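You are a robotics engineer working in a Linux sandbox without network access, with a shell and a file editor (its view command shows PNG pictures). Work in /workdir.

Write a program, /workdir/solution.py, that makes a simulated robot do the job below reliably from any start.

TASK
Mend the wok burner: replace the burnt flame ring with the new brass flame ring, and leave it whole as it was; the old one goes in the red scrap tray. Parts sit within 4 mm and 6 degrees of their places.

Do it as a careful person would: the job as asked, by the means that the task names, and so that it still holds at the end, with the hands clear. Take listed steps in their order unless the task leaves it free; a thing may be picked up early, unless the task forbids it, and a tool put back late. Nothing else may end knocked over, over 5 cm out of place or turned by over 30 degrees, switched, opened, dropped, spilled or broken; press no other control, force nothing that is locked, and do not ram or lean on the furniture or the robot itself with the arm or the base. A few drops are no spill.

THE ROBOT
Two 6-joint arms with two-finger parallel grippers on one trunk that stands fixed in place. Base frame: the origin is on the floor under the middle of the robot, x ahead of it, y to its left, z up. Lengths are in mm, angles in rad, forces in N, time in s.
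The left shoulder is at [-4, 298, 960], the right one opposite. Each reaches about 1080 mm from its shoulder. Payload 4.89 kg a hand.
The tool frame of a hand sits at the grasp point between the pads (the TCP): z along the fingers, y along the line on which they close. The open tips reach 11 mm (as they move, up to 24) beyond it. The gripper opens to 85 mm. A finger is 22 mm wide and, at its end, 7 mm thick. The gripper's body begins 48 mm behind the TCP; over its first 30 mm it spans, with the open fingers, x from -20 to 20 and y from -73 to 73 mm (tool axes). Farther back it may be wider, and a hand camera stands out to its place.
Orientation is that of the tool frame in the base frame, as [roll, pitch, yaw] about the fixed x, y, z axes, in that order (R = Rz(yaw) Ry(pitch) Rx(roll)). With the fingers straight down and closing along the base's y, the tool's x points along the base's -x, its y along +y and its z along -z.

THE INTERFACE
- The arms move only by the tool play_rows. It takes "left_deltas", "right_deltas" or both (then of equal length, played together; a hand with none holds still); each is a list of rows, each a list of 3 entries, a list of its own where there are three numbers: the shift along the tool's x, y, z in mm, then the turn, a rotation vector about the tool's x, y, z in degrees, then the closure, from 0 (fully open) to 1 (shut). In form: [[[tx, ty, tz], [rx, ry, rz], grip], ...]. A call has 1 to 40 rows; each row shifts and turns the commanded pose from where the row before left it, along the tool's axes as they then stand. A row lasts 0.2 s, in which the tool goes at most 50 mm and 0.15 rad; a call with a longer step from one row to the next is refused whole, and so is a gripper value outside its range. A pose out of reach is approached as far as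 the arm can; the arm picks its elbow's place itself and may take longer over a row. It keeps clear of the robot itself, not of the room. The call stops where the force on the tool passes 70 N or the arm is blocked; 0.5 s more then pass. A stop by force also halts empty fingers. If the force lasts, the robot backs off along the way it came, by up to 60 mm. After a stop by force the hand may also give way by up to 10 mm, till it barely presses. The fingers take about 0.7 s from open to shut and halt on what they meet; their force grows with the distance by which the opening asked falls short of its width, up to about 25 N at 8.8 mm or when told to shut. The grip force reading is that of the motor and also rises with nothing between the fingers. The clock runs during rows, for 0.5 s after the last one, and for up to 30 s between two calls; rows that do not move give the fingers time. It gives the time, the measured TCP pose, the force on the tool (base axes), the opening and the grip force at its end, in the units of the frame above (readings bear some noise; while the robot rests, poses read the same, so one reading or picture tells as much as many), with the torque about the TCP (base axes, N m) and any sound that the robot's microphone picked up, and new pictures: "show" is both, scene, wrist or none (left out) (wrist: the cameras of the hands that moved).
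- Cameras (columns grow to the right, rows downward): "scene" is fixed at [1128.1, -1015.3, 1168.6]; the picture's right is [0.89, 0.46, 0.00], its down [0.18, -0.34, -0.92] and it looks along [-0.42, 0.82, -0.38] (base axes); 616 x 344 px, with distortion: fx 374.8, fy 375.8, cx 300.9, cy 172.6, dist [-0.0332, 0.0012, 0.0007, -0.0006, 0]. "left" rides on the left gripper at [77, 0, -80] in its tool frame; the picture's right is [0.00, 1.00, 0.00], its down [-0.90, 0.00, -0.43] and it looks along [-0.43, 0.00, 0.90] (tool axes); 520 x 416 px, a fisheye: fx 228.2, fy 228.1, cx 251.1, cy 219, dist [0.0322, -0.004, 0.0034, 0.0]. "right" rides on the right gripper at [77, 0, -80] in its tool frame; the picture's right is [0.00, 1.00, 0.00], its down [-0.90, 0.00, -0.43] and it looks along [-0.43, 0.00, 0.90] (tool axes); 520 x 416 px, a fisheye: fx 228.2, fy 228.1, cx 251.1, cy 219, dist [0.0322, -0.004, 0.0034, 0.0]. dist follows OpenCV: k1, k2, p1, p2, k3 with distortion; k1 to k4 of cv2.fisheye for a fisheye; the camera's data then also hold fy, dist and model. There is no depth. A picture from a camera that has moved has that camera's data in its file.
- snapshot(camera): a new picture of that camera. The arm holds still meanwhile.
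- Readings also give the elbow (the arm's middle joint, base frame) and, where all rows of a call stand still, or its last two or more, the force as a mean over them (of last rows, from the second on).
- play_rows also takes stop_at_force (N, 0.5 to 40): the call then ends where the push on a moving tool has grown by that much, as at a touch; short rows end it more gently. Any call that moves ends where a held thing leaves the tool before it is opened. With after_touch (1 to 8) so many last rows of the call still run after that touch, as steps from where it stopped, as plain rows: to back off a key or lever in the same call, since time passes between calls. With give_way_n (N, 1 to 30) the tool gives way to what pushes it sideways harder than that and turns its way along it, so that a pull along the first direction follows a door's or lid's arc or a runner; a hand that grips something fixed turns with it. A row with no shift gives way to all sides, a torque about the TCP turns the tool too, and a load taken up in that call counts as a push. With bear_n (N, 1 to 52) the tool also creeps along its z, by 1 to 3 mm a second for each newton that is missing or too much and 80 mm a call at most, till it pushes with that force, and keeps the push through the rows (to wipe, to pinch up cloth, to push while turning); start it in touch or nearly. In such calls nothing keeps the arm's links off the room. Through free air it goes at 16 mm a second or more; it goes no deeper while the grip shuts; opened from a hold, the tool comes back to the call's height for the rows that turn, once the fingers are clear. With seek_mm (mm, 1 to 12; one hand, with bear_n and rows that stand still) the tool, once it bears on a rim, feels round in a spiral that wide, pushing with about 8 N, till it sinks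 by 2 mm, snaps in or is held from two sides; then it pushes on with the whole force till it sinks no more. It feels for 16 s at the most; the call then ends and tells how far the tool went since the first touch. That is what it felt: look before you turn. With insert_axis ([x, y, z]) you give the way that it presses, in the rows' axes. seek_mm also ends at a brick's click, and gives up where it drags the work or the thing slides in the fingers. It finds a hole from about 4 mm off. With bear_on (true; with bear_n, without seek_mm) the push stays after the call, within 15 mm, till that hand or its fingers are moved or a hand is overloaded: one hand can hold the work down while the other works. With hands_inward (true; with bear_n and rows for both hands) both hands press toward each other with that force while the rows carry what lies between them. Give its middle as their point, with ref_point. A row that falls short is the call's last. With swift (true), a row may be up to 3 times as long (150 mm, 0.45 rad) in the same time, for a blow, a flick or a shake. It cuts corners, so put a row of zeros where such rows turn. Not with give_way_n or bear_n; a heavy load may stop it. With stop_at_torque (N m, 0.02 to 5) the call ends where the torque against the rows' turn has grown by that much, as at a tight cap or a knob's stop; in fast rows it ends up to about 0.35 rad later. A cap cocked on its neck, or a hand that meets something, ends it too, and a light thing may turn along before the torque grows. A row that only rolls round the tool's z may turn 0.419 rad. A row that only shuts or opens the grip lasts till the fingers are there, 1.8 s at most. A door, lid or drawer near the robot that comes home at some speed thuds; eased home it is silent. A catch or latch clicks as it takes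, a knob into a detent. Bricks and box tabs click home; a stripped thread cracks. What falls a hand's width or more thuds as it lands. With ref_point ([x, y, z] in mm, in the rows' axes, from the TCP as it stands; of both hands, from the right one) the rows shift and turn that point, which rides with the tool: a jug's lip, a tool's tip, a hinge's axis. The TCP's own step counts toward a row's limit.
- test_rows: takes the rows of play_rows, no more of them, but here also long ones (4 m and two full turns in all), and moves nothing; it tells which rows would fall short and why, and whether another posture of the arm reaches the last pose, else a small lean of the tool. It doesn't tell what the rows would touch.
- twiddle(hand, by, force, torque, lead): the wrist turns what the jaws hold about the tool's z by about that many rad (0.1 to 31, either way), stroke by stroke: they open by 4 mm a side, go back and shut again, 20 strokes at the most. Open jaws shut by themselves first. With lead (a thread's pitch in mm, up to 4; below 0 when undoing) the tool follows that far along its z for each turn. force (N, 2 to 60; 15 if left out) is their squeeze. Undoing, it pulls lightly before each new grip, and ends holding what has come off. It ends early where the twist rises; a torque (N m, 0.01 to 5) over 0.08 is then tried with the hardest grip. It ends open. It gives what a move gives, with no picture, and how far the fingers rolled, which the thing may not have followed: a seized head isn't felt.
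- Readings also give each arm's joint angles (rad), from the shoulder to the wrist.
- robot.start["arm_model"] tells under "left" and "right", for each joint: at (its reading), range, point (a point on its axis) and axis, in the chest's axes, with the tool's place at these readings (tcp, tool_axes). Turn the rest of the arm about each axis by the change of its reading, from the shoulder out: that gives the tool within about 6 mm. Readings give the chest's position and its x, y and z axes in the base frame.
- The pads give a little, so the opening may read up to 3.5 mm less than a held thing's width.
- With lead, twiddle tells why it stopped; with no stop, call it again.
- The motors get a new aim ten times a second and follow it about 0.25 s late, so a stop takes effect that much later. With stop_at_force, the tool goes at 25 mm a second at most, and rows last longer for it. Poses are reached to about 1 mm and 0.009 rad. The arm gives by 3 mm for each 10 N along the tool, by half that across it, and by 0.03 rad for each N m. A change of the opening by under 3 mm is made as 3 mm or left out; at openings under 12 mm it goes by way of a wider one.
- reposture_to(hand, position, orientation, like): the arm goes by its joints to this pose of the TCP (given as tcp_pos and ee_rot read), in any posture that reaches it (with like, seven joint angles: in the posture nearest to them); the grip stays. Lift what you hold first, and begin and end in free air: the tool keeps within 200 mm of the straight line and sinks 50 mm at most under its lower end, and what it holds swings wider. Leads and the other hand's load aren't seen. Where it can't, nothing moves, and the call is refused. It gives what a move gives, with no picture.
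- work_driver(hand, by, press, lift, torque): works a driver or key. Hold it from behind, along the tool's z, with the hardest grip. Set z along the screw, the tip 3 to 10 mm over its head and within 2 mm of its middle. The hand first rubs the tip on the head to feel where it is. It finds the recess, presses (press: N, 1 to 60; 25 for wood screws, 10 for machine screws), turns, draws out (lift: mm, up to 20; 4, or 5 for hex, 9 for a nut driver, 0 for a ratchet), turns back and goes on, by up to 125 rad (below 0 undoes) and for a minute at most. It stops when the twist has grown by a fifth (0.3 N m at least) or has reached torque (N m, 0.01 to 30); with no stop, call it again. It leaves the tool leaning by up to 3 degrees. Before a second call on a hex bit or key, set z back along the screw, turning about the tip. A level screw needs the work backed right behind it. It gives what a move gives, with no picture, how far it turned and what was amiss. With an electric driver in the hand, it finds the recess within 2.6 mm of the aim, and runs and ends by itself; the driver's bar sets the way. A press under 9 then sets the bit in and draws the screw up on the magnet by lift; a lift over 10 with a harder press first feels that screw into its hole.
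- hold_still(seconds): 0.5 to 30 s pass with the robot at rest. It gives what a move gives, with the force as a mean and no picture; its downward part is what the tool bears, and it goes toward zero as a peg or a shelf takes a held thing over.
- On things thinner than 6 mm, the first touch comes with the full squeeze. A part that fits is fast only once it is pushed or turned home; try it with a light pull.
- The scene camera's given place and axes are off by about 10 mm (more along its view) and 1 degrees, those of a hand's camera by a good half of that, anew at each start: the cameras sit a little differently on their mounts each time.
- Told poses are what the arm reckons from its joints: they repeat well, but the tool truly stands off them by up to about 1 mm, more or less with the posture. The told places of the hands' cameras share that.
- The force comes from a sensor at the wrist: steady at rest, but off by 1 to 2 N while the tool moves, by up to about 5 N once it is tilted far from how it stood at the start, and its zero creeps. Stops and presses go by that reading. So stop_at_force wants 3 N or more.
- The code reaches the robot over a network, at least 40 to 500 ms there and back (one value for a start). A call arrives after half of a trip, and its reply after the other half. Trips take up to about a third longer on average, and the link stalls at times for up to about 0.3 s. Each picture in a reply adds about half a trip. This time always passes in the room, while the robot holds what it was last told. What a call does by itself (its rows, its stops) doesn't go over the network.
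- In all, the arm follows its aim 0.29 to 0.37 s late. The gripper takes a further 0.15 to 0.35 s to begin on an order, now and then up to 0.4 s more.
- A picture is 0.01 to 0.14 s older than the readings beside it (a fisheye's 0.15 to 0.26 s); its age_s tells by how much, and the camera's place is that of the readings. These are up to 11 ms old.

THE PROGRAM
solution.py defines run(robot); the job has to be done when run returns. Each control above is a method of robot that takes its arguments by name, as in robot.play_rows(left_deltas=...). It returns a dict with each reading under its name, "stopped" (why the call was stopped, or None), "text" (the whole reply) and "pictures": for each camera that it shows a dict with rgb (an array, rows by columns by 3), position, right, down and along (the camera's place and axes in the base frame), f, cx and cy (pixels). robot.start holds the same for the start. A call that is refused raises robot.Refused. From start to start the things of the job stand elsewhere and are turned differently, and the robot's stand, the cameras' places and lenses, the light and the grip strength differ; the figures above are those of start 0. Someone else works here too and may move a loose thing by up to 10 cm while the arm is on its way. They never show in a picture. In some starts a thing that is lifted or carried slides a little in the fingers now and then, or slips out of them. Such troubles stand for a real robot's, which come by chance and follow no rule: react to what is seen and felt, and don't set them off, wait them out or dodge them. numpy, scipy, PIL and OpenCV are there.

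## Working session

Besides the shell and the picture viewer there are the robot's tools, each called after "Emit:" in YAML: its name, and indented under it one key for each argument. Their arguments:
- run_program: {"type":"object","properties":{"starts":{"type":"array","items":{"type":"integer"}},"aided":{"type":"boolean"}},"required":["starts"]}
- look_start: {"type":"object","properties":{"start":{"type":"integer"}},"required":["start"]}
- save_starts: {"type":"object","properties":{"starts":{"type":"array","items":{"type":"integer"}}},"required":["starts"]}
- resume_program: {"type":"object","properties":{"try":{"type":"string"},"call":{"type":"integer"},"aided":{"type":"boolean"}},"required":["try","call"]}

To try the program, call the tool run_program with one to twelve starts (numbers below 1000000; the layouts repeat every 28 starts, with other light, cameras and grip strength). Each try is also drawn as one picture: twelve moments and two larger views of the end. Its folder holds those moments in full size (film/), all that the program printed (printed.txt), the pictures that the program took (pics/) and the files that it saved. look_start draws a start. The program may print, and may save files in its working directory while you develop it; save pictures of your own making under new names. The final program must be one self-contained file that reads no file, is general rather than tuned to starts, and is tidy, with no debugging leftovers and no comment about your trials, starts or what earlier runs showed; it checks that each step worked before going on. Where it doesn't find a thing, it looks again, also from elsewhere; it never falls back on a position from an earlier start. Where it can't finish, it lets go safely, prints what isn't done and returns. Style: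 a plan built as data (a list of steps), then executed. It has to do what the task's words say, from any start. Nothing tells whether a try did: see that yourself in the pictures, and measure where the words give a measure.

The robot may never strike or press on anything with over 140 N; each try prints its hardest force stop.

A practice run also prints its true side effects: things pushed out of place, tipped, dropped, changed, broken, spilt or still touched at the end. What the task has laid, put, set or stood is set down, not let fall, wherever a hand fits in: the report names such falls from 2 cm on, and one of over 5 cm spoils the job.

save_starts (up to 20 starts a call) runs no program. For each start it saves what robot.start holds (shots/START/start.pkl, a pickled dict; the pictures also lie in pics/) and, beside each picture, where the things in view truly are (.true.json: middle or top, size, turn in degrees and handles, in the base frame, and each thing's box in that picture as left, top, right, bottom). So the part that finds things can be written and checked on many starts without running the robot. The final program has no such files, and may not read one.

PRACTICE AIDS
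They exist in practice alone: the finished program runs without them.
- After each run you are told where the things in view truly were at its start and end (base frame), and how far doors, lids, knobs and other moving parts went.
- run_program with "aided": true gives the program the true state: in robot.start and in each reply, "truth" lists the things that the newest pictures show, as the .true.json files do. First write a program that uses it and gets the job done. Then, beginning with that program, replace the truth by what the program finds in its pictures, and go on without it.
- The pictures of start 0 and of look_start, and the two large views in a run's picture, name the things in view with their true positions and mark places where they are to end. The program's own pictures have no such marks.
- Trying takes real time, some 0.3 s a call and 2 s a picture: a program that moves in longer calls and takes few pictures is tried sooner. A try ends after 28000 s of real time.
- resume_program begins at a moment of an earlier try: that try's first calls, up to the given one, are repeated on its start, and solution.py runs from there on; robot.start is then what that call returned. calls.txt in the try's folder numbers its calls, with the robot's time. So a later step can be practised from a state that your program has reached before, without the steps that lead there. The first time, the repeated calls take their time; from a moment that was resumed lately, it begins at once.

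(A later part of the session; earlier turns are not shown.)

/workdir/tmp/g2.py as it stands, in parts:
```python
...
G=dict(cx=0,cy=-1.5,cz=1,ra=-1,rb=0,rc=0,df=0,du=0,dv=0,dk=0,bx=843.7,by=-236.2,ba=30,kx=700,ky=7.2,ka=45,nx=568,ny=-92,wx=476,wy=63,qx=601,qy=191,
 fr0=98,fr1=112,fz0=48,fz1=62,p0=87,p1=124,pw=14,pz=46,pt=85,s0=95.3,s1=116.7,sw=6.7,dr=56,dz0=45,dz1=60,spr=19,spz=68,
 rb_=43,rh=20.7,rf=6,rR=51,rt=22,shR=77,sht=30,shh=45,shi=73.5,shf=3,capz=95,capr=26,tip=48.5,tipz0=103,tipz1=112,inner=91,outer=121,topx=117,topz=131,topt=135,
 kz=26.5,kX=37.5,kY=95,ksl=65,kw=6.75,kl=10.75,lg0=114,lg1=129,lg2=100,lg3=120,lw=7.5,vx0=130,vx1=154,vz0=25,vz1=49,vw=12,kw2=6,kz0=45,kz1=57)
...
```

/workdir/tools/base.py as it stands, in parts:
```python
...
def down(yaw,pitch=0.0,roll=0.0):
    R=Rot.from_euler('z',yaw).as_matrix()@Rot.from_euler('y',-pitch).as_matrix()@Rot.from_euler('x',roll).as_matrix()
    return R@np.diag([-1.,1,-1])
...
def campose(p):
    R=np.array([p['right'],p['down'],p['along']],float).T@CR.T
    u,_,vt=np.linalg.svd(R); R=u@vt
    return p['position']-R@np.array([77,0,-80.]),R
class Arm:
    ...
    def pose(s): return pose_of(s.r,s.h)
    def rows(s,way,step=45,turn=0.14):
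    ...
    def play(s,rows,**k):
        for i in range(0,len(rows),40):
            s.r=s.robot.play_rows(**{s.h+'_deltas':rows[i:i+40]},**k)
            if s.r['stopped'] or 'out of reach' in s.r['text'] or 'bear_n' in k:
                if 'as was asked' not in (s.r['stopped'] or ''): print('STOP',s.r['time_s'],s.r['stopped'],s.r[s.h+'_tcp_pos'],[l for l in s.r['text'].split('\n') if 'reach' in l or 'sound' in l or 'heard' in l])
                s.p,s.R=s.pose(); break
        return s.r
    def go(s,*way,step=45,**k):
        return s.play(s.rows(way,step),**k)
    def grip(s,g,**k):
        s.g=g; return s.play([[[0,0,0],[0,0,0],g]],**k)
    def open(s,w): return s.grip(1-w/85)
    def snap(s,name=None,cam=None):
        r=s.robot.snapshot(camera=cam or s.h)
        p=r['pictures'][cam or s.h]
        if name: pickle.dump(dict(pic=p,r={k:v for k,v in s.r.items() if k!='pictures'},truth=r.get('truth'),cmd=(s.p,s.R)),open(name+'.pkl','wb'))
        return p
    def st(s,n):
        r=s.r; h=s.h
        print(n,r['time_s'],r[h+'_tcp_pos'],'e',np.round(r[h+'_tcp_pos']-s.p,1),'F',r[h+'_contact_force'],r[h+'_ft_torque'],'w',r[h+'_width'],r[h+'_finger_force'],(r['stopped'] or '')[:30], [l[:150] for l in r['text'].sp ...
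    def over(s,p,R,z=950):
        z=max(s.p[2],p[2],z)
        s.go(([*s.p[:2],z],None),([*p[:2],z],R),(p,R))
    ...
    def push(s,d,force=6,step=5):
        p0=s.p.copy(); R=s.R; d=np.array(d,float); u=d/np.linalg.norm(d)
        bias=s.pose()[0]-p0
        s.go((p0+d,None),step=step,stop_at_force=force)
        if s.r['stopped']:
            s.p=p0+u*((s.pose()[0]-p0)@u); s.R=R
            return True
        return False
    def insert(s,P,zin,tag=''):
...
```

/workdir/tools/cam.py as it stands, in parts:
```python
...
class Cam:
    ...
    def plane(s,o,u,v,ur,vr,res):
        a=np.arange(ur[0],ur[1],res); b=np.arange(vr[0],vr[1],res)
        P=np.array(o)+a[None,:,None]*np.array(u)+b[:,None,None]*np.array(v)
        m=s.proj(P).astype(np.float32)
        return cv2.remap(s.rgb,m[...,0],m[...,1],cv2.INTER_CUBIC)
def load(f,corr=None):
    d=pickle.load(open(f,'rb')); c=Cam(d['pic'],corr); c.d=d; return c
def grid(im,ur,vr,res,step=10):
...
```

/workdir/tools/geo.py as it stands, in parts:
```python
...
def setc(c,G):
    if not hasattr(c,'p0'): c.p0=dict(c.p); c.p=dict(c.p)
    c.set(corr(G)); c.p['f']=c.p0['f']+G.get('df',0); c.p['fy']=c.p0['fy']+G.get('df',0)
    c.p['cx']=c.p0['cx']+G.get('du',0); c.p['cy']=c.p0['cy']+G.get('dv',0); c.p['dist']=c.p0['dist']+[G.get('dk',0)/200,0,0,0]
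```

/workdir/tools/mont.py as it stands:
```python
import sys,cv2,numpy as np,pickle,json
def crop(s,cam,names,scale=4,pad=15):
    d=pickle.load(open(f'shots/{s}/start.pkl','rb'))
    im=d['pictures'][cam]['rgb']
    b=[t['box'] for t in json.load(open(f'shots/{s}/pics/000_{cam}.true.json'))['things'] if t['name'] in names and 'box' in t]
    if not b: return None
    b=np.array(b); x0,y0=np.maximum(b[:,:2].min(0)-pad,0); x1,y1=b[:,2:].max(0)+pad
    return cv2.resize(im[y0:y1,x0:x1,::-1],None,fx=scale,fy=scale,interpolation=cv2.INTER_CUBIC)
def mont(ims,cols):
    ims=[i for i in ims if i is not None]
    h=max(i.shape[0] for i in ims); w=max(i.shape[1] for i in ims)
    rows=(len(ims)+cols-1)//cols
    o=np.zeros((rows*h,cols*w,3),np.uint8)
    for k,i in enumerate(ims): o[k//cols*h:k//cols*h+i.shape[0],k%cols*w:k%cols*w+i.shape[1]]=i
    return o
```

View /workdir/tmp/a.png

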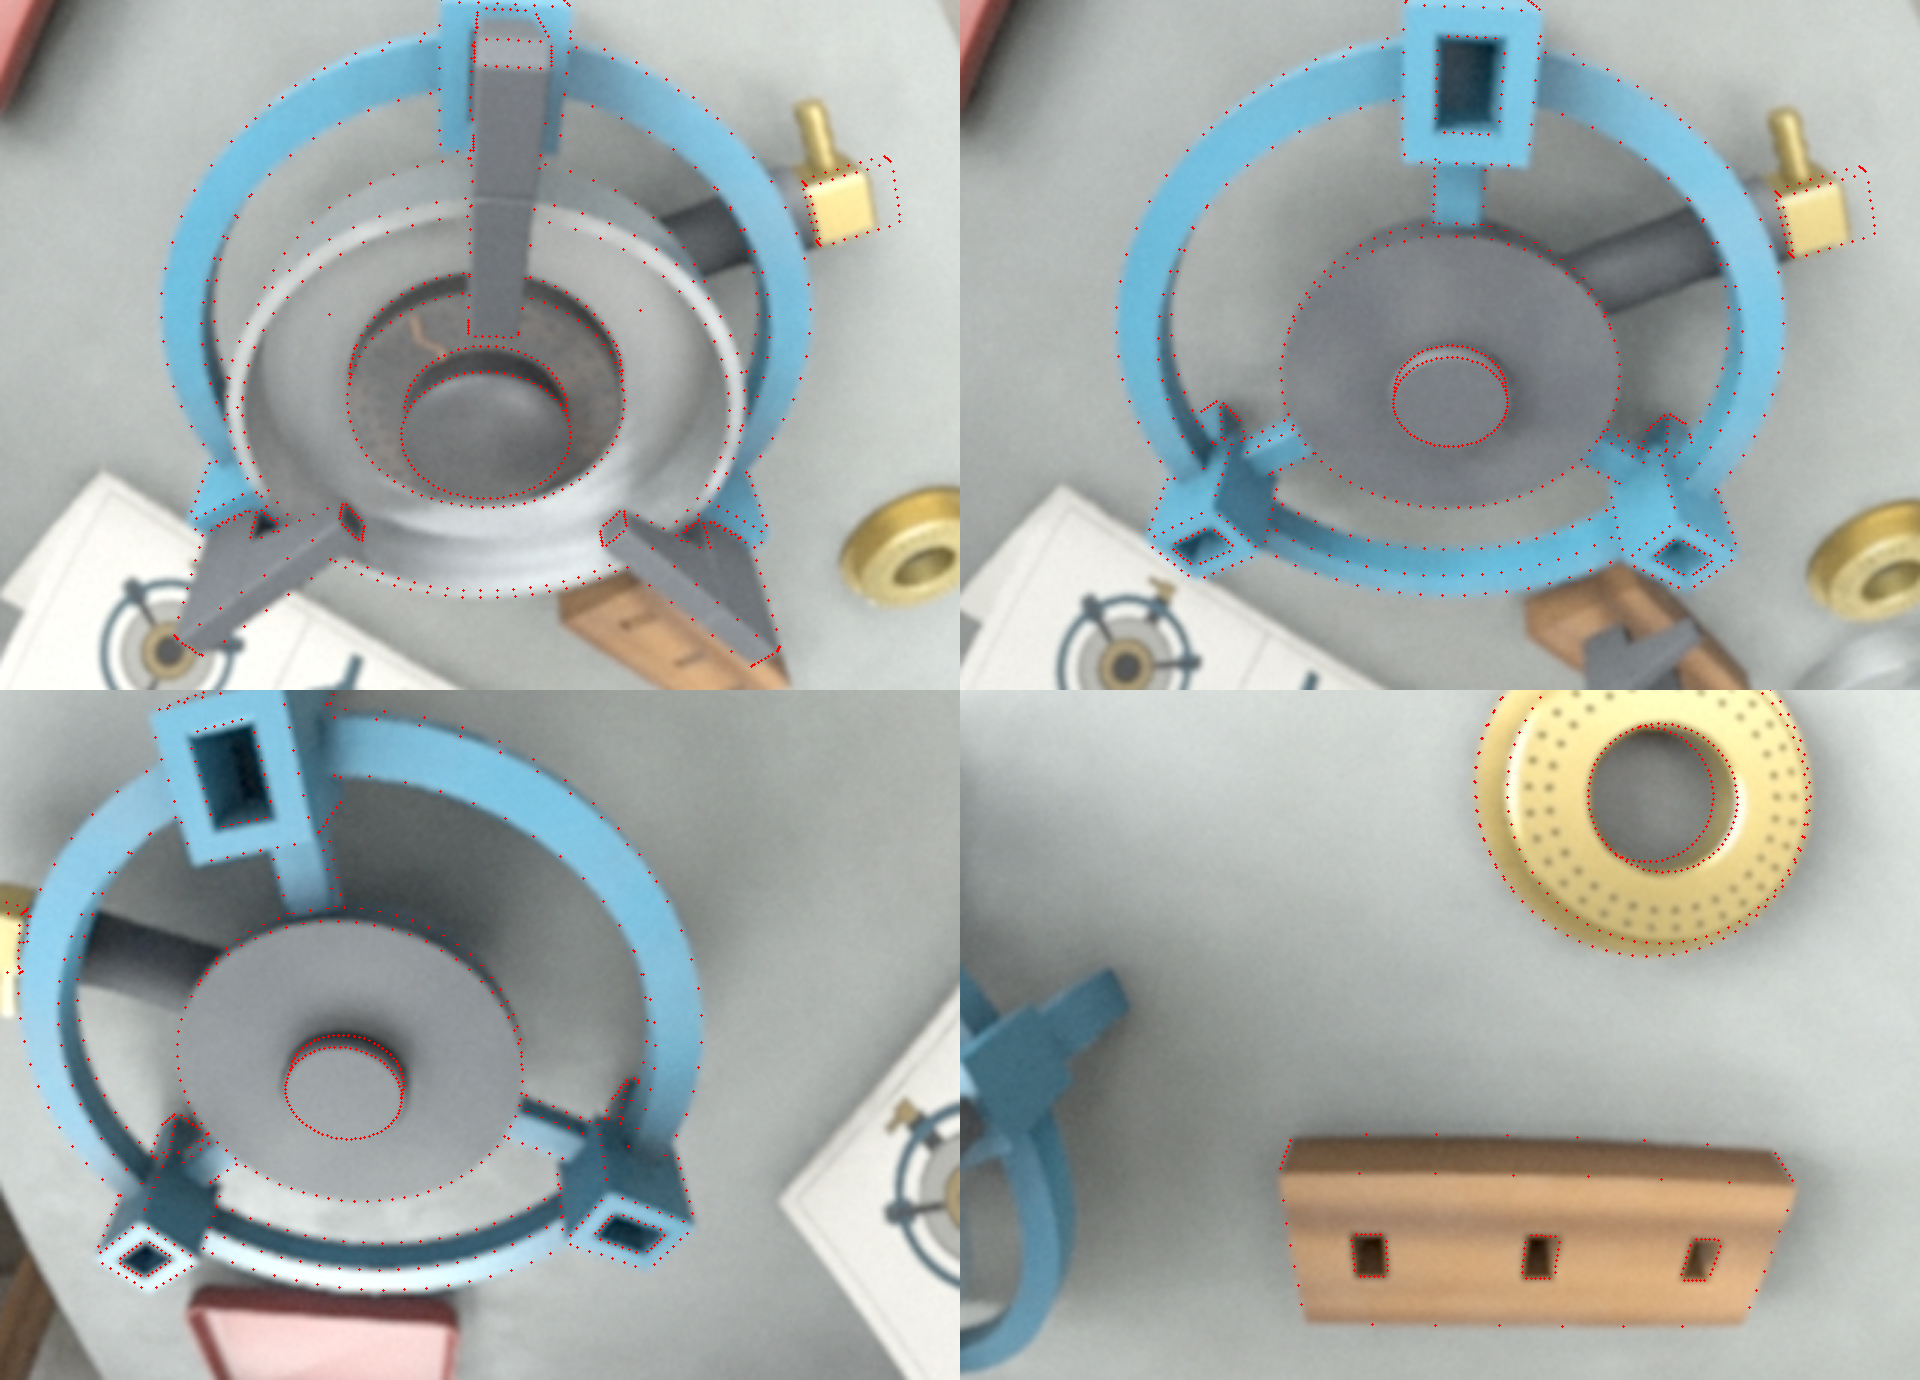

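```bash
cd /workdir; cat > tmp/g3.py <<'E'
import sys; sys.path.insert(0,'tmp')
from g2 import *
G.update(df=0,du=0,dv=0,ra=-1.5,rb=-1.0)
ims=[]
c=load('runs/007_start0/cap_side.pkl'); ur,vr=(-40,40),(-10,50)
ims.append(grid((255*(c.plane([560,-60,900],[1,0,0],[0,0,-1],ur,vr,0.15)/255.)**.6).astype(np.uint8),ur,vr,0.15,5))
c=load('runs/010_start0/wc_0.pkl'); setc(c,G); ur,vr=(-90,90),(-70,70)
ims.append(grid(c.plane([G['wx'],G['wy'],742],[1,0,0],[0,1,0],ur,vr,0.35),ur,vr,0.35))
c=load('runs/009_start0/r_side.pkl'); ur,vr=(-60,60),(-10,60)
ims.append(grid((255*(c.plane([591,-120,920],[1,0,0],[0,0,-1],ur,vr,0.22)/255.)**.5).astype(np.uint8),ur,vr,0.22))
a=np.radians(-41)
for n,z in (('T_0',762),('T_2',762),('T_0',740)):
    c=load('runs/010_start0/%s.pkl'%n); setc(c,G); ur,vr=(-110,110),(-110,110)
    ims.append(grid(c.plane([1030,-440,z],[np.cos(a),np.sin(a),0],[np.sin(a),-np.cos(a),0],ur,vr,0.4),ur,vr,0.4))
cv2.imwrite('tmp/a.png',mont(ims,3))
print([t for t in pickle.load(open('runs/010_start0/T_0.pkl','rb'))['truth'] if 'tray' in t['name']])
E
python3 tmp/g3.py
```

```text
[{'name': 'red scrap tray', 'top': [1030.0, -440.0, 744.0], 'size': [140.0, 160.0], 'yaw': -41.0}, {'name': 'red scrap tray', 'centre': [1030.0, -440.0, 751.0], 'size': [150.0, 170.0, 22.0], 'yaw': -41.0, 'tilt': 0, 'foot_top_z': [740.0, 762.0]}]
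```

View /workdir/tmp/a.png

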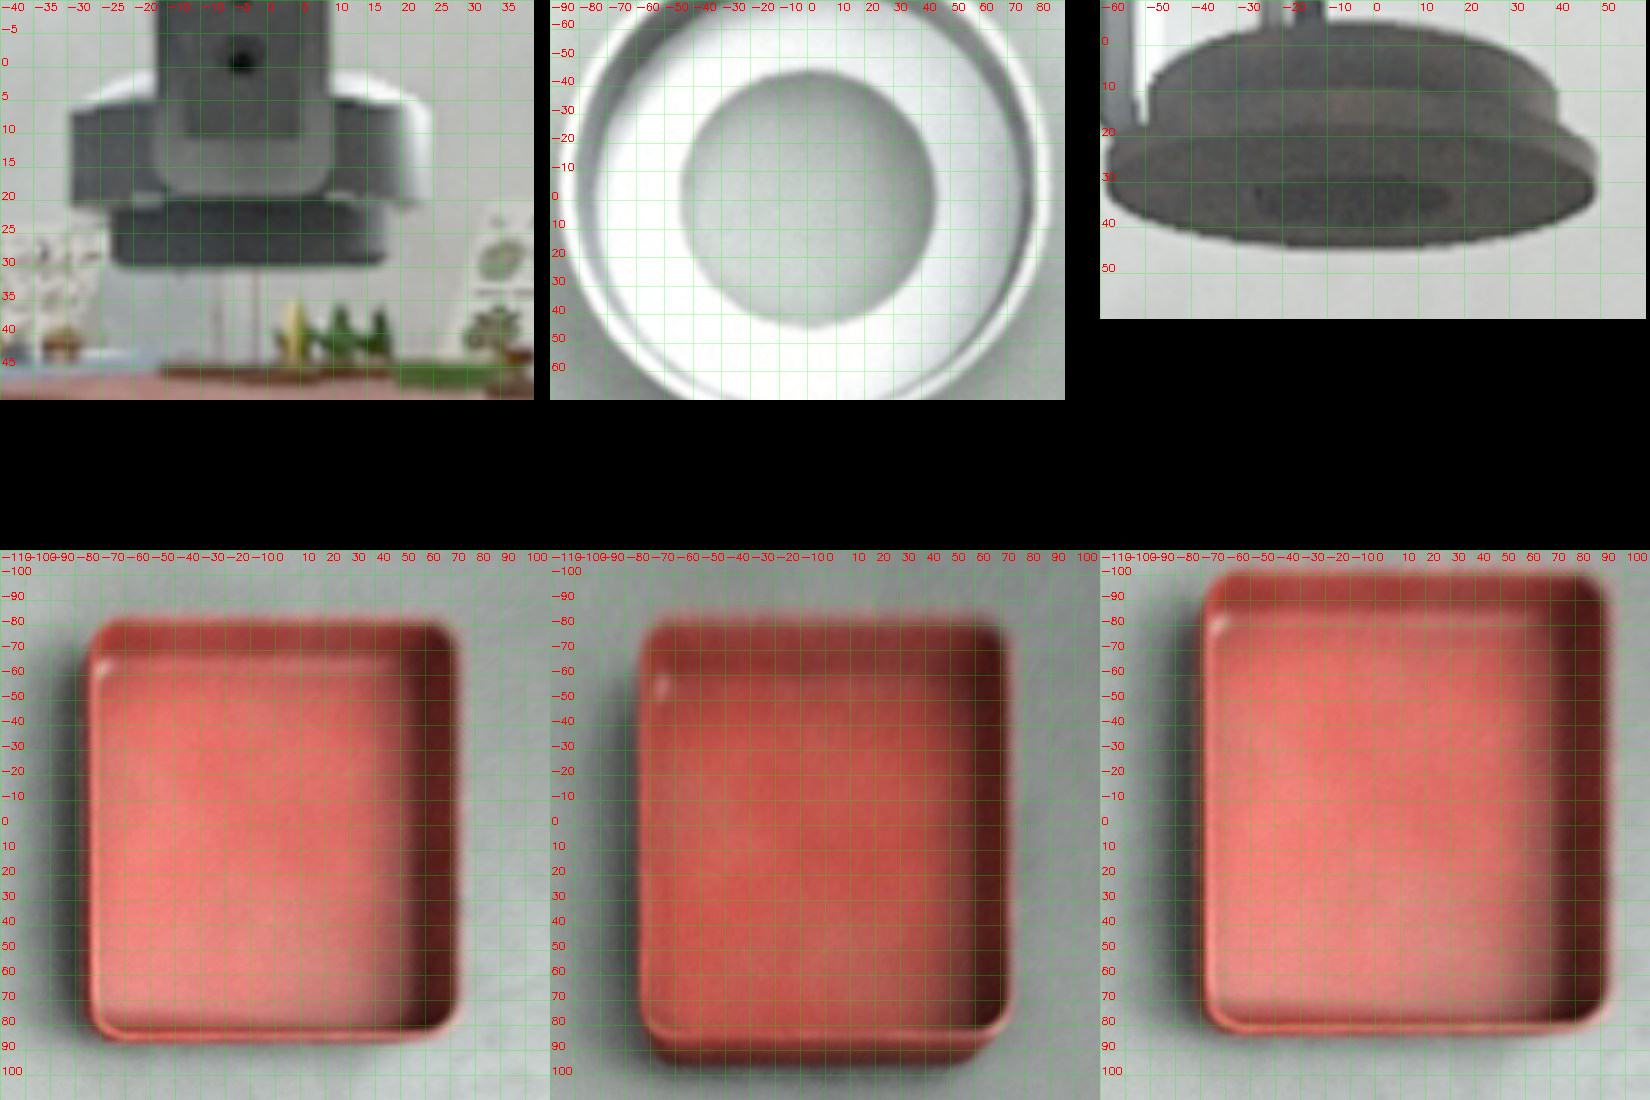

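```bash
cd /workdir; cat tools/base.py > solution.py; cat >> solution.py <<'E'
def run(robot):
    A=Arm(robot,'right'); L=Arm(robot,'left')
    P=np.array([560,-100,930.])
    R2=down(-np.pi/2,1.15)
    L.go(([560,250,1000],R2),([560,110,1030],R2))
    A.over(P,down(np.pi/2))
    for w in (85,40,2):
        A.open(w); L.r=robot.hold_still(seconds=0.5); L.snap('g%d_side'%w)
    A.go((P,down(0))); A.open(40); L.r=robot.hold_still(seconds=0.5); L.snap('gx_side')
    L.go(([560,250,1050],R2),([400,450,1110],down(0)))
    N=np.array([568.4,-92.8,740.])
    for pit in (0,0.45,0.6,0.7,0.8):
        A.open(40)
        R=down(0,pit); z=R[:,2]; x=-R[:,0]
        # rear lower corner 14 mm under the top; submerged part centred
        d=14.5
        front=min(22*np.cos(pit),d/max(np.tan(pit),1e-6)); rear=d*np.tan(pit)
        corner=N+[-(front-rear)/2,29 if pit else 31,22-d]
        T=corner+x*11-z*24
        A.over(T+Z*40,R,850); A.push(-Z*40); A.st('at'); A.grip(1); A.st('grip')
        A.go((T+Z*60,None),step=8); A.st('lift'); A.snap('t%d'%(pit*100))
        A.go((T+[0,-150,60],None),(T+[0,0,60],None)); A.st('shake')
        print([t for t in A.robot.snapshot(camera='right')['truth'] if 'brass' in t['name']])
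        A.go((T+Z*10,None),step=20); A.push(-Z*15); A.open(40); A.go((T+Z*40,None),step=20)
        t=[t for t in A.robot.snapshot(camera='right')['truth'] if 'brass' in t['name']][0]; print(t['centre'])
        N[:2]=t['centre'][:2]
E
```

```text
(no output)
```

Emit:
run_program:
  starts: [0]
  aided: true

```text
start 0: the program ran to its end; ended at 120 s after 83 calls; force stops 0; side effects: none; picture: runs/011_start0/film.png
truly, at the start (base frame, mm): wok burner frame middle [836.0, -240.0, 782.0], turned -60.0 degrees; wind shield middle [844.0, -236.0, 821.0], turned -60.0 degrees; brass flame ring middle [568.0, -92.0, 751.0], turned 34.0 degrees; burner cap middle [844.0, -236.0, 826.0], turned -60.0 degrees; pan support middle [917.0, -194.0, 840.0], turned 30.0 degrees; pan support middle [771.0, -193.0, 840.0], turned 150.0 degrees; pan support middle [843.0, -321.0, 840.0], turned -90.0 degrees; burnt flame ring middle [844.0, -236.0, 811.0], turned -60.0 degrees; red scrap tray top [1030.0, -440.0, 744.0], turned -41.0 degrees; slotted block middle [700.0, 7.0, 753.0], turned -45.0 degrees
truly, at the end (base frame, mm): wok burner frame middle [836.0, -240.0, 782.0], turned -60.0 degrees; wind shield middle [844.0, -236.0, 821.0], turned -60.0 degrees; brass flame ring middle [560.0, -104.0, 751.0], turned 20.0 degrees; burner cap middle [844.0, -236.0, 826.0], turned -60.0 degrees; pan support middle [917.0, -194.0, 840.0], turned 30.0 degrees; pan support middle [771.0, -193.0, 840.0], turned 150.0 degrees; pan support middle [843.0, -321.0, 840.0], turned -90.0 degrees; burnt flame ring middle [844.0, -236.0, 811.0], turned -60.0 degrees; red scrap tray top [1030.0, -440.0, 744.0], turned -41.0 degrees; slotted block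 middle [700.0, 7.0, 753.0], turned -45.0 degrees
me ring', 'centre': [568.0, -93.0, 811.0], 'size': [102.0, 102.0, 22.0], 'yaw': 33.0, 'tilt': 0, 'foot_top_z': [800.0, 822.0]}]
[568.0, -93.0, 751.0]
at 53.5 [560.6, -64.1, 774.0] e [-0.5 -0.1  0.1] F [-0.2, -0.8, 0.2] [0.09, -0.06, 0.04] w 40.0 0.0  
grip 54.9 [560.6, -64.0, 774.2] e [-0.5  0.   0.3] F [0.7, 0.3, 0.4] [0.07, 0.06, 0.01] w 25.9 24.2  
lift 57.3 [561.2, -64.1, 834.3] e [ 0.1 -0.1  0.4] F [-0.1, -1.0, -4.3] [0.23, -0.07, 0.04] w 25.9 24.5  
shake 60.1 [561.0, -64.0, 834.2] e [-0.1  0.   0.3] F [-0.4, -0.8, -3.8] [0.22, -0.11, 0.05] w 22.4 24.6  
[{'name': 'brass flame ring', 'centre': [562.0, -95.0, 799.0], 'size': [102.0, 102.0, 22.0], 'yaw': 23.0, 'tilt': 12, 'foot_top_z': [776.0, 822.0]}]
[563.0, -96.0, 751.0]
at 71.4 [554.3, -67.4, 774.0] e [-0.1 -0.4  0.5] F [0.5, -1.1, 0.3] [0.1, 0.03, 0.09] w 40.5 0.0  
grip 73.0 [554.3, -67.1, 774.3] e [-0.1 -0.1  0.8] F [0.8, 0.4, 0.7] [0.15, -0.14, 0.12] w 24.3 24.4  
lift 75.4 [553.6, -67.0, 833.9] e [-0.8  0.   0.4] F [0.1, -1.3, -4.2] [0.25, -0.06, 0.08] w 24.3 24.5  
shake 78.2 [553.7, -67.1, 833.1] e [-0.7 -0.1 -0.4] F [0.3, -1.4, -3.9] [0.26, -0.02, 0.1] w 24.3 24.7  
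[{'name': 'brass flame ring', 'centre': [562.0, -98.0, 810.0], 'size': [102.0, 102.0, 22.0], 'yaw': 22.0, 'tilt': 0, 'foot_top_z': [798.0, 821.0]}]
[563.0, -98.0, 751.0]
at 89.4 [553.3, -69.2, 773.0] e [-0.3 -0.2  0.1] F [-0.2, -1.0, 0.4] [0.08, -0.05, 0.08] w 40.0 0.0  
grip 91.0 [553.3, -68.9, 773.4] e [-0.3  0.1  0.5] F [0.9, 0.0, 2.0] [0.11, -0.1, 0.12] w 24.3 24.8  
lift 93.5 [552.6, -69.2, 832.7] e [-1.  -0.2 -0.2] F [-0.2, -1.2, -3.8] [0.23, -0.06, 0.08] w 24.3 24.6  
shake 96.2 [552.7, -69.2, 832.4] e [-0.9 -0.2 -0.5] F [-0.2, -1.7, -3.5] [0.27, -0.07, 0.13] w 24.0 24.8  
[{'name': 'brass flame ring', 'centre': [558.0, -100.0, 807.0], 'size': [102.0, 102.0, 22.0], 'yaw': 17.0, 'tilt': 10, 'foot_top_z': [783.0, 830.0]}]
[561.0, -101.0, 751.0]
at 107.4 [551.5, -72.6, 771.9] e [-0.4 -0.6 -0.2] F [-0.1, -1.4, 0.8] [0.11, 0.01, 0.13] w 40.0 0.1  
grip 108.8 [551.2, -72.0, 772.5] e [-0.7  0.   0.4] F [0.4, 0.0, 2.2] [0.11, -0.09, 0.1] w 24.8 24.9  
lift 111.2 [552.3, -72.1, 831.7] e [ 0.4 -0.1 -0.4] F [0.1, -1.6, -3.9] [0.23, -0.05, 0.13] w 24.3 25.1  
shake 114.0 [551.6, -72.2, 832.0] e [-0.3 -0.2 -0.1] F [0.2, -1.8, -3.7] [0.27, -0.03, 0.17] w 22.4 25.1  
[{'name': 'brass flame ring', 'centre': [559.0, -103.0, 802.0], 'size': [102.0, 102.0, 22.0], 'yaw': 19.0, 'tilt': 6, 'foot_top_z': [784.0, 819.0]}]
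[560.0, -104.0, 751.0]
```

```bash
cd /workdir; head -5 runs/011_start0/printed.txt | cut -c1-200; cat > tmp/g3.py <<'E'
import sys; sys.path.insert(0,'tmp')
from g2 import *
ims=[]
for n in ('g85','g40','g2','gx'):
    c=load('runs/011_start0/%s_side.pkl'%n); ur,vr=(-130,110),(-260,40)
    ims.append(grid((255*(c.plane([560,-100,930],[1,0,0],[0,0,-1],ur,vr,0.5)/255.)**.6).astype(np.uint8),ur,vr,0.5,20))
cv2.imwrite('tmp/a.png',mont(ims,4))
E
python3 tmp/g3.py
```

```text
at 34.5 [567.9, -62.3, 770.4] e [-0.5 -0.5 -1.1] F [0.2, -0.4, 0.1] [0.06, 0.04, 0.01] w 40.0 0.1  
grip 36.1 [568.0, -62.2, 770.6] e [-0.4 -0.4 -0.9] F [-0.5, 0.0, 0.5] [0.01, -0.13, -0.04] w 25.1 25.4  
lift 38.5 [568.4, -61.7, 831.0] e [ 0.   0.1 -0.5] F [0.0, -0.1, -4.5] [0.13, 0.01, -0.02] w 25.1 24.9  
shake 41.5 [567.4, -61.3, 830.3] e [-1.   0.5 -1.2] F [0.1, -0.6, -4.0] [0.21, 0.01, 0.0] w 25.1 24.5  
[{'name': 'brass flame ring', 'centre': [568.0, -93.0, 811.0], 'size': [102.0, 102.0, 22.0], 'yaw': 33.0, 'tilt': 0, 'foot_top_z': [800.0, 822.0]}]
```

View /workdir/tmp/a.png

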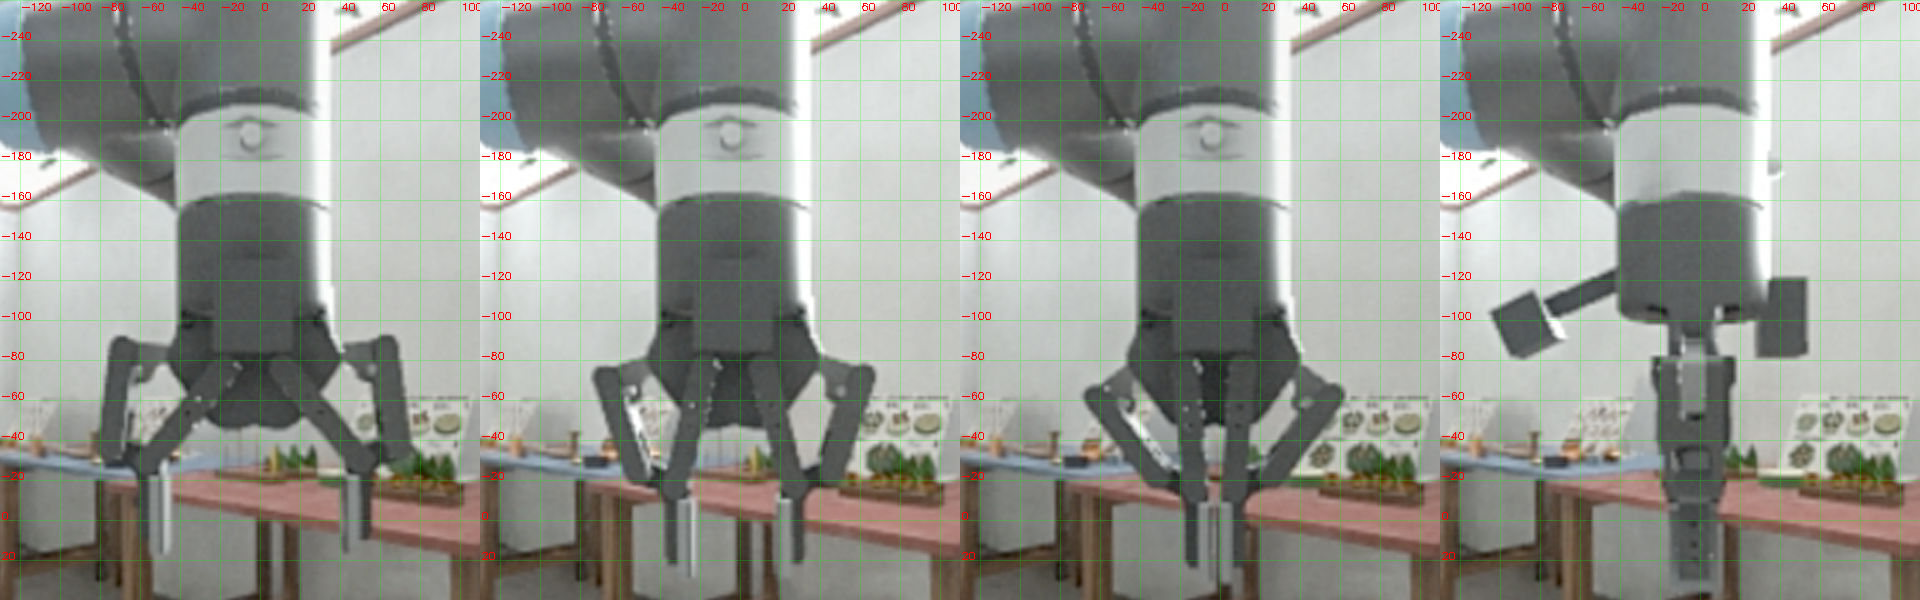

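```bash
cd /workdir; for r in runs/00[89]* runs/01*; do echo $r $(stat -c %y $r/solution.py | cut -c12-19) $(stat -c %y $r/film.png | cut -c12-19); done; python3 -c "
import sys; sys.path.insert(0,'tools')
from mont import *
ims=[]
for s in range(28):
    d=pickle.load(open(f'shots/{s}/start.pkl','rb'))
    T=json.load(open(f'shots/{s}/pics/000_scene.true.json'))['things']
    y=[t for t in T if t['name']=='wind shield'][0]['centre'][1]
    im=d['pictures']['left' if y<0 else 'right']['rgb'][...,::-1]
    ims.append(cv2.resize(im,None,fx=.52,fy=.52,interpolation=cv2.INTER_AREA))
cv2.imwrite('tmp/a.png',mont(ims,7))
"
```

```text
runs/008_start0 07:55:52 00:00:00
runs/009_start0 07:59:56 00:00:00
runs/010_start0 08:07:41 00:00:00
runs/011_start0 08:16:53 00:00:00
```

View /workdir/tmp/a.png

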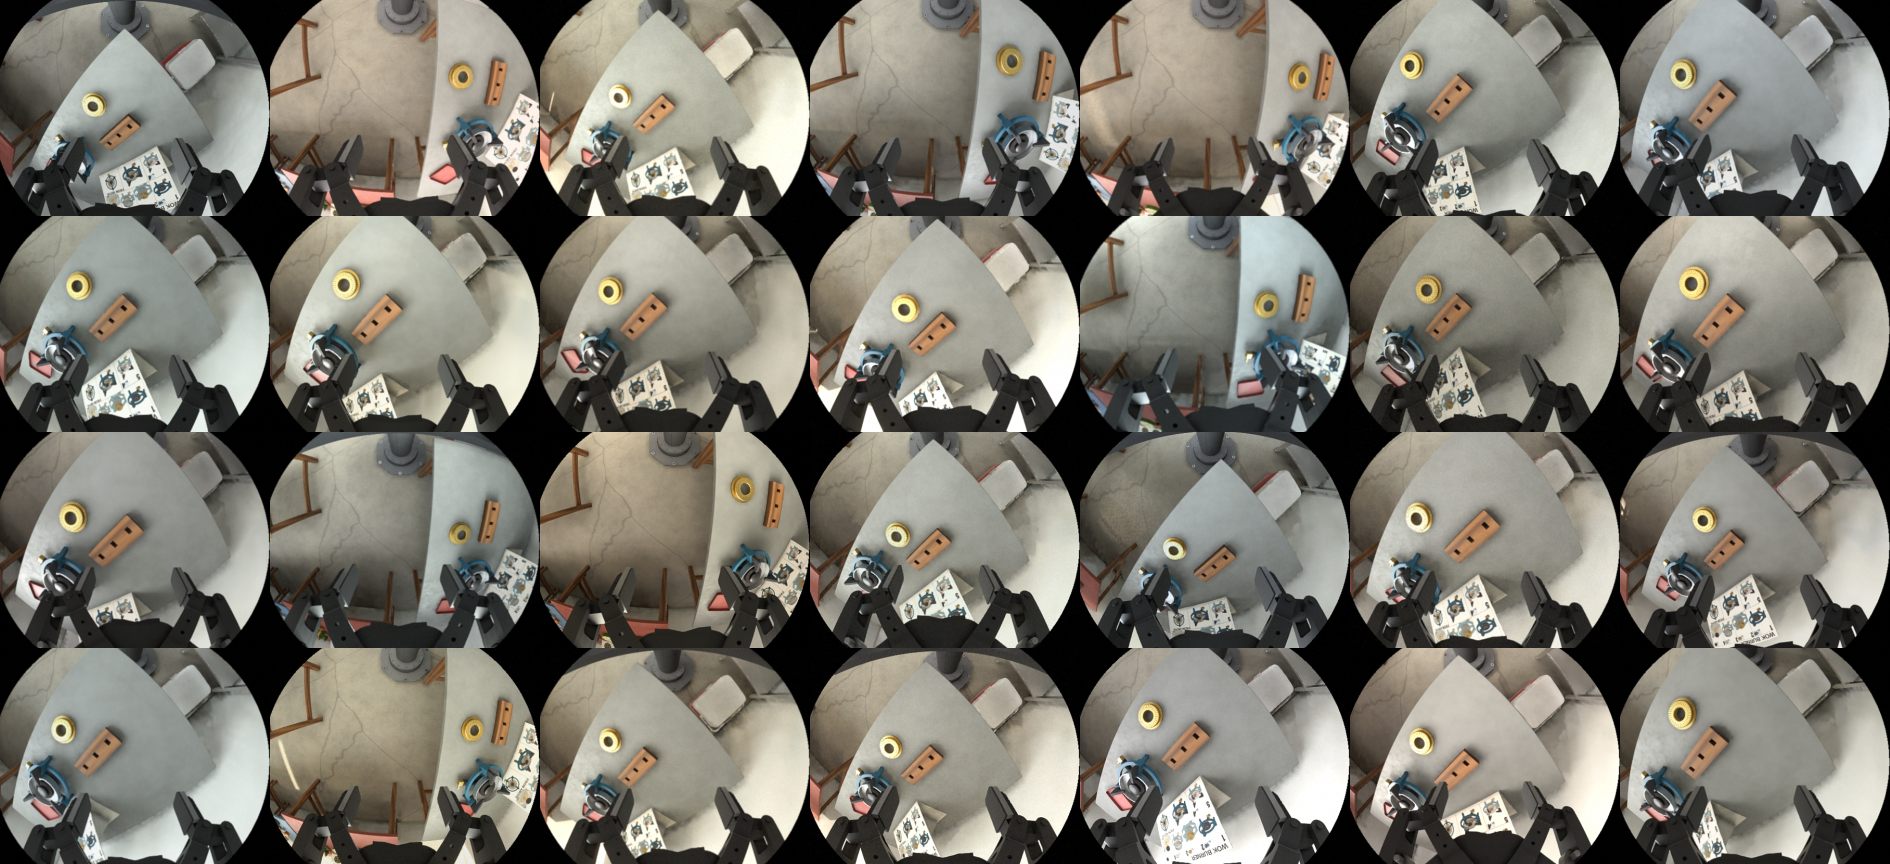

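```bash
cd /workdir; df -h . | tail -1; cat tools/base.py > solution.py; cat >> solution.py <<'E'
def run(robot):
    A=Arm(robot,'right')
    def st(n):
        q,Q=campose(A.snap()); print(n,'cmd',np.round(A.p,1),'cam-cmd',np.round(q-A.p,2),'read-cmd',np.round(A.pose()[0]-A.p,1),np.round(Rot.from_matrix(Q@A.R.T).as_rotvec()*1000,1))
    rest=[[[0,0,0],[0,0,0],0]]*2
    P=np.array([800,-300,950.])
    A.play(A.rows([(P,down(0))])+rest); st('a')
    for d in [0.4]*4+[-0.4]*4:
        P=P+[0,d,0]; A.play(A.rows([(P,None)])+rest); st('y')
    for d in [0.4]*3+[-0.4]*3:
        P=P+[d,0,0]; A.play(A.rows([(P,None)])+rest); st('x')
    for d in [-15,15,-15]:
        P=P+[0,0,d]; A.play(A.rows([(P,None)],step=3)+rest); st('z')
    robot.play_rows(right_deltas=A.rows([([1050,-300,950],None)])); A.r=robot.hold_still(seconds=0.5); st('far')
    robot.play_rows(right_deltas=A.rows([([800,-300,950],None)])); A.r=robot.hold_still(seconds=0.5); st('back')
    A.r=robot.play_rows(right_deltas=A.rows([([1050,-300,950],None),([800,-300,950],None)])); st('far+back'); print(list(A.r.keys()))
E
```

```text
/dev/vda        252G  1.7G   80G   2% /
```

Emit:
run_program:
  starts: [0]
  aided: true

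```text
start 0: the program ran to its end; ended at 47 s after 45 calls; force stops 0; side effects: none; picture: runs/012_start0/film.png
truly, at the start (base frame, mm): wok burner frame middle [836.0, -240.0, 782.0], turned -60.0 degrees; wind shield middle [844.0, -236.0, 821.0], turned -60.0 degrees; brass flame ring middle [568.0, -92.0, 751.0], turned 34.0 degrees; burner cap middle [844.0, -236.0, 826.0], turned -60.0 degrees; pan support middle [917.0, -194.0, 840.0], turned 30.0 degrees; pan support middle [771.0, -193.0, 840.0], turned 150.0 degrees; pan support middle [843.0, -321.0, 840.0], turned -90.0 degrees; burnt flame ring middle [844.0, -236.0, 811.0], turned -60.0 degrees; red scrap tray top [1030.0, -440.0, 744.0], turned -41.0 degrees; slotted block middle [700.0, 7.0, 753.0], turned -45.0 degrees
truly, at the end (base frame, mm): wok burner frame middle [836.0, -240.0, 782.0], turned -60.0 degrees; wind shield middle [844.0, -236.0, 821.0], turned -60.0 degrees; brass flame ring middle [568.0, -92.0, 751.0], turned 34.0 degrees; burner cap middle [844.0, -236.0, 826.0], turned -60.0 degrees; pan support middle [917.0, -194.0, 840.0], turned 30.0 degrees; pan support middle [771.0, -193.0, 840.0], turned 150.0 degrees; pan support middle [843.0, -321.0, 840.0], turned -90.0 degrees; burnt flame ring middle [844.0, -236.0, 811.0], turned -60.0 degrees; red scrap tray top [1030.0, -440.0, 744.0], turned -41.0 degrees; slotted block middle [700.0, 7.0, 753.0], turned -45.0 degrees; red scrap tray middle [1030.0, -440.0, 751.0], turned -41.0 degrees
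1 -0.68] read-cmd [-0.2 -0.5 -1.1] [-0.4 -0.3  0.3]
y cmd [ 800.  -299.6  950. ] cam-cmd [ 0.04 -1.01 -0.67] read-cmd [-0.3 -0.9 -0.8] [-0.4 -0.4  0.3]
y cmd [ 800.  -299.2  950. ] cam-cmd [ 0.03 -1.41 -0.67] read-cmd [-0.3 -1.4 -0.8] [-0.4 -0.4  0.3]
y cmd [ 800.  -298.8  950. ] cam-cmd [ 0.41 -0.49 -0.69] read-cmd [-0.1 -0.2 -1.2] [-0.5 -0.1  0.7]
y cmd [ 800.  -298.4  950. ] cam-cmd [ 0.41 -0.89 -0.69] read-cmd [ 0.  -0.6 -1.2] [-0.5 -0.1  0.7]
y cmd [ 800.  -298.8  950. ] cam-cmd [ 0.41 -0.59 -0.69] read-cmd [ 0.  -0.2 -1.2] [-0.5 -0.1  0.7]
y cmd [ 800.  -299.2  950. ] cam-cmd [ 0.41 -0.09 -0.69] read-cmd [ 0.   0.2 -1.2] [-0.5 -0.1  0.7]
y cmd [ 800.  -299.6  950. ] cam-cmd [ 0.87 -0.6  -0.82] read-cmd [ 0.4 -0.4 -1.1] [-0.6  0.3  0.7]
y cmd [ 800. -300.  950.] cam-cmd [-0.08 -0.59 -0.48] read-cmd [-0.3 -0.6 -1.1] [-0.4 -0.3  0.5]
x cmd [ 800.4 -300.   950. ] cam-cmd [ 0.61 -0.09 -1.09] read-cmd [ 0.2 -0.1 -1.2] [-0.4 -0.1  0.6]
x cmd [ 800.8 -300.   950. ] cam-cmd [ 0.29 -1.08 -0.71] read-cmd [ 0.1 -0.8 -1.1] [-0.7  0.1  0.9]
x cmd [ 801.2 -300.   950. ] cam-cmd [-0.1  -1.08 -0.7 ] read-cmd [-0.2 -0.8 -1. ] [-0.6 -0.   0.9]
x cmd [ 800.8 -300.   950. ] cam-cmd [ 0.3  -1.08 -0.7 ] read-cmd [ 0.1 -0.8 -1. ] [-0.6 -0.   0.9]
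x cmd [ 800.4 -300.   950. ] cam-cmd [ 0.7  -1.08 -0.7 ] read-cmd [ 0.5 -0.8 -1. ] [-0.6 -0.   0.9]
x cmd [ 800. -300.  950.] cam-cmd [ 0.02 -0.61 -0.98] read-cmd [-0.5 -0.4 -1.2] [-0.6 -0.2  0.5]
z cmd [ 800. -300.  935.] cam-cmd [ 0.11 -0.79 -0.39] read-cmd [-0.2 -0.5 -0.8] [-0.3 -0.1  0.4]
z cmd [ 800. -300.  950.] cam-cmd [ 0.21 -0.61 -0.89] read-cmd [-0.4 -0.4 -1.1] [-0.5 -0.1  0.4]
z cmd [ 800. -300.  935.] cam-cmd [ 0.12 -0.51 -0.88] read-cmd [-0.1 -0.5 -0.9] [-0.7 -0.3  0.6]
far cmd [1050. -300.  950.] cam-cmd [-101.21   -1.36   -7.12] read-cmd [-101.4   -1.    -7.4] [-1.1 -3.7  0.3]
back cmd [ 800. -300.  950.] cam-cmd [-101.44   -0.37   -7.95] read-cmd [-101.7   -0.2   -8.3] [-1.2 -3.3  0.4]
far+back cmd [ 800. -300.  950.] cam-cmd [-101.48   -1.17   -8.09] read-cmd [-102.    -0.7   -8.1] [-0.8 -4.  -0.1]
['stopped', 'text', 'time_s', 'left_tcp_pos', 'left_ee_rot', 'left_contact_force', 'left_ft_torque', 'left_width', 'left_finger_force', 'left_joint angles', 'left_elbow', 'right_tcp_pos', 'right_ee_rot', 'right_contact_force', 'right_ft_torque', 'right_width', 'right_finger_force', 'right_joint angles', 'right_elbow', "right joints allow a turn about the tool's z of", 'chest position', 'chest axes', 'truth', 'pictures']
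```

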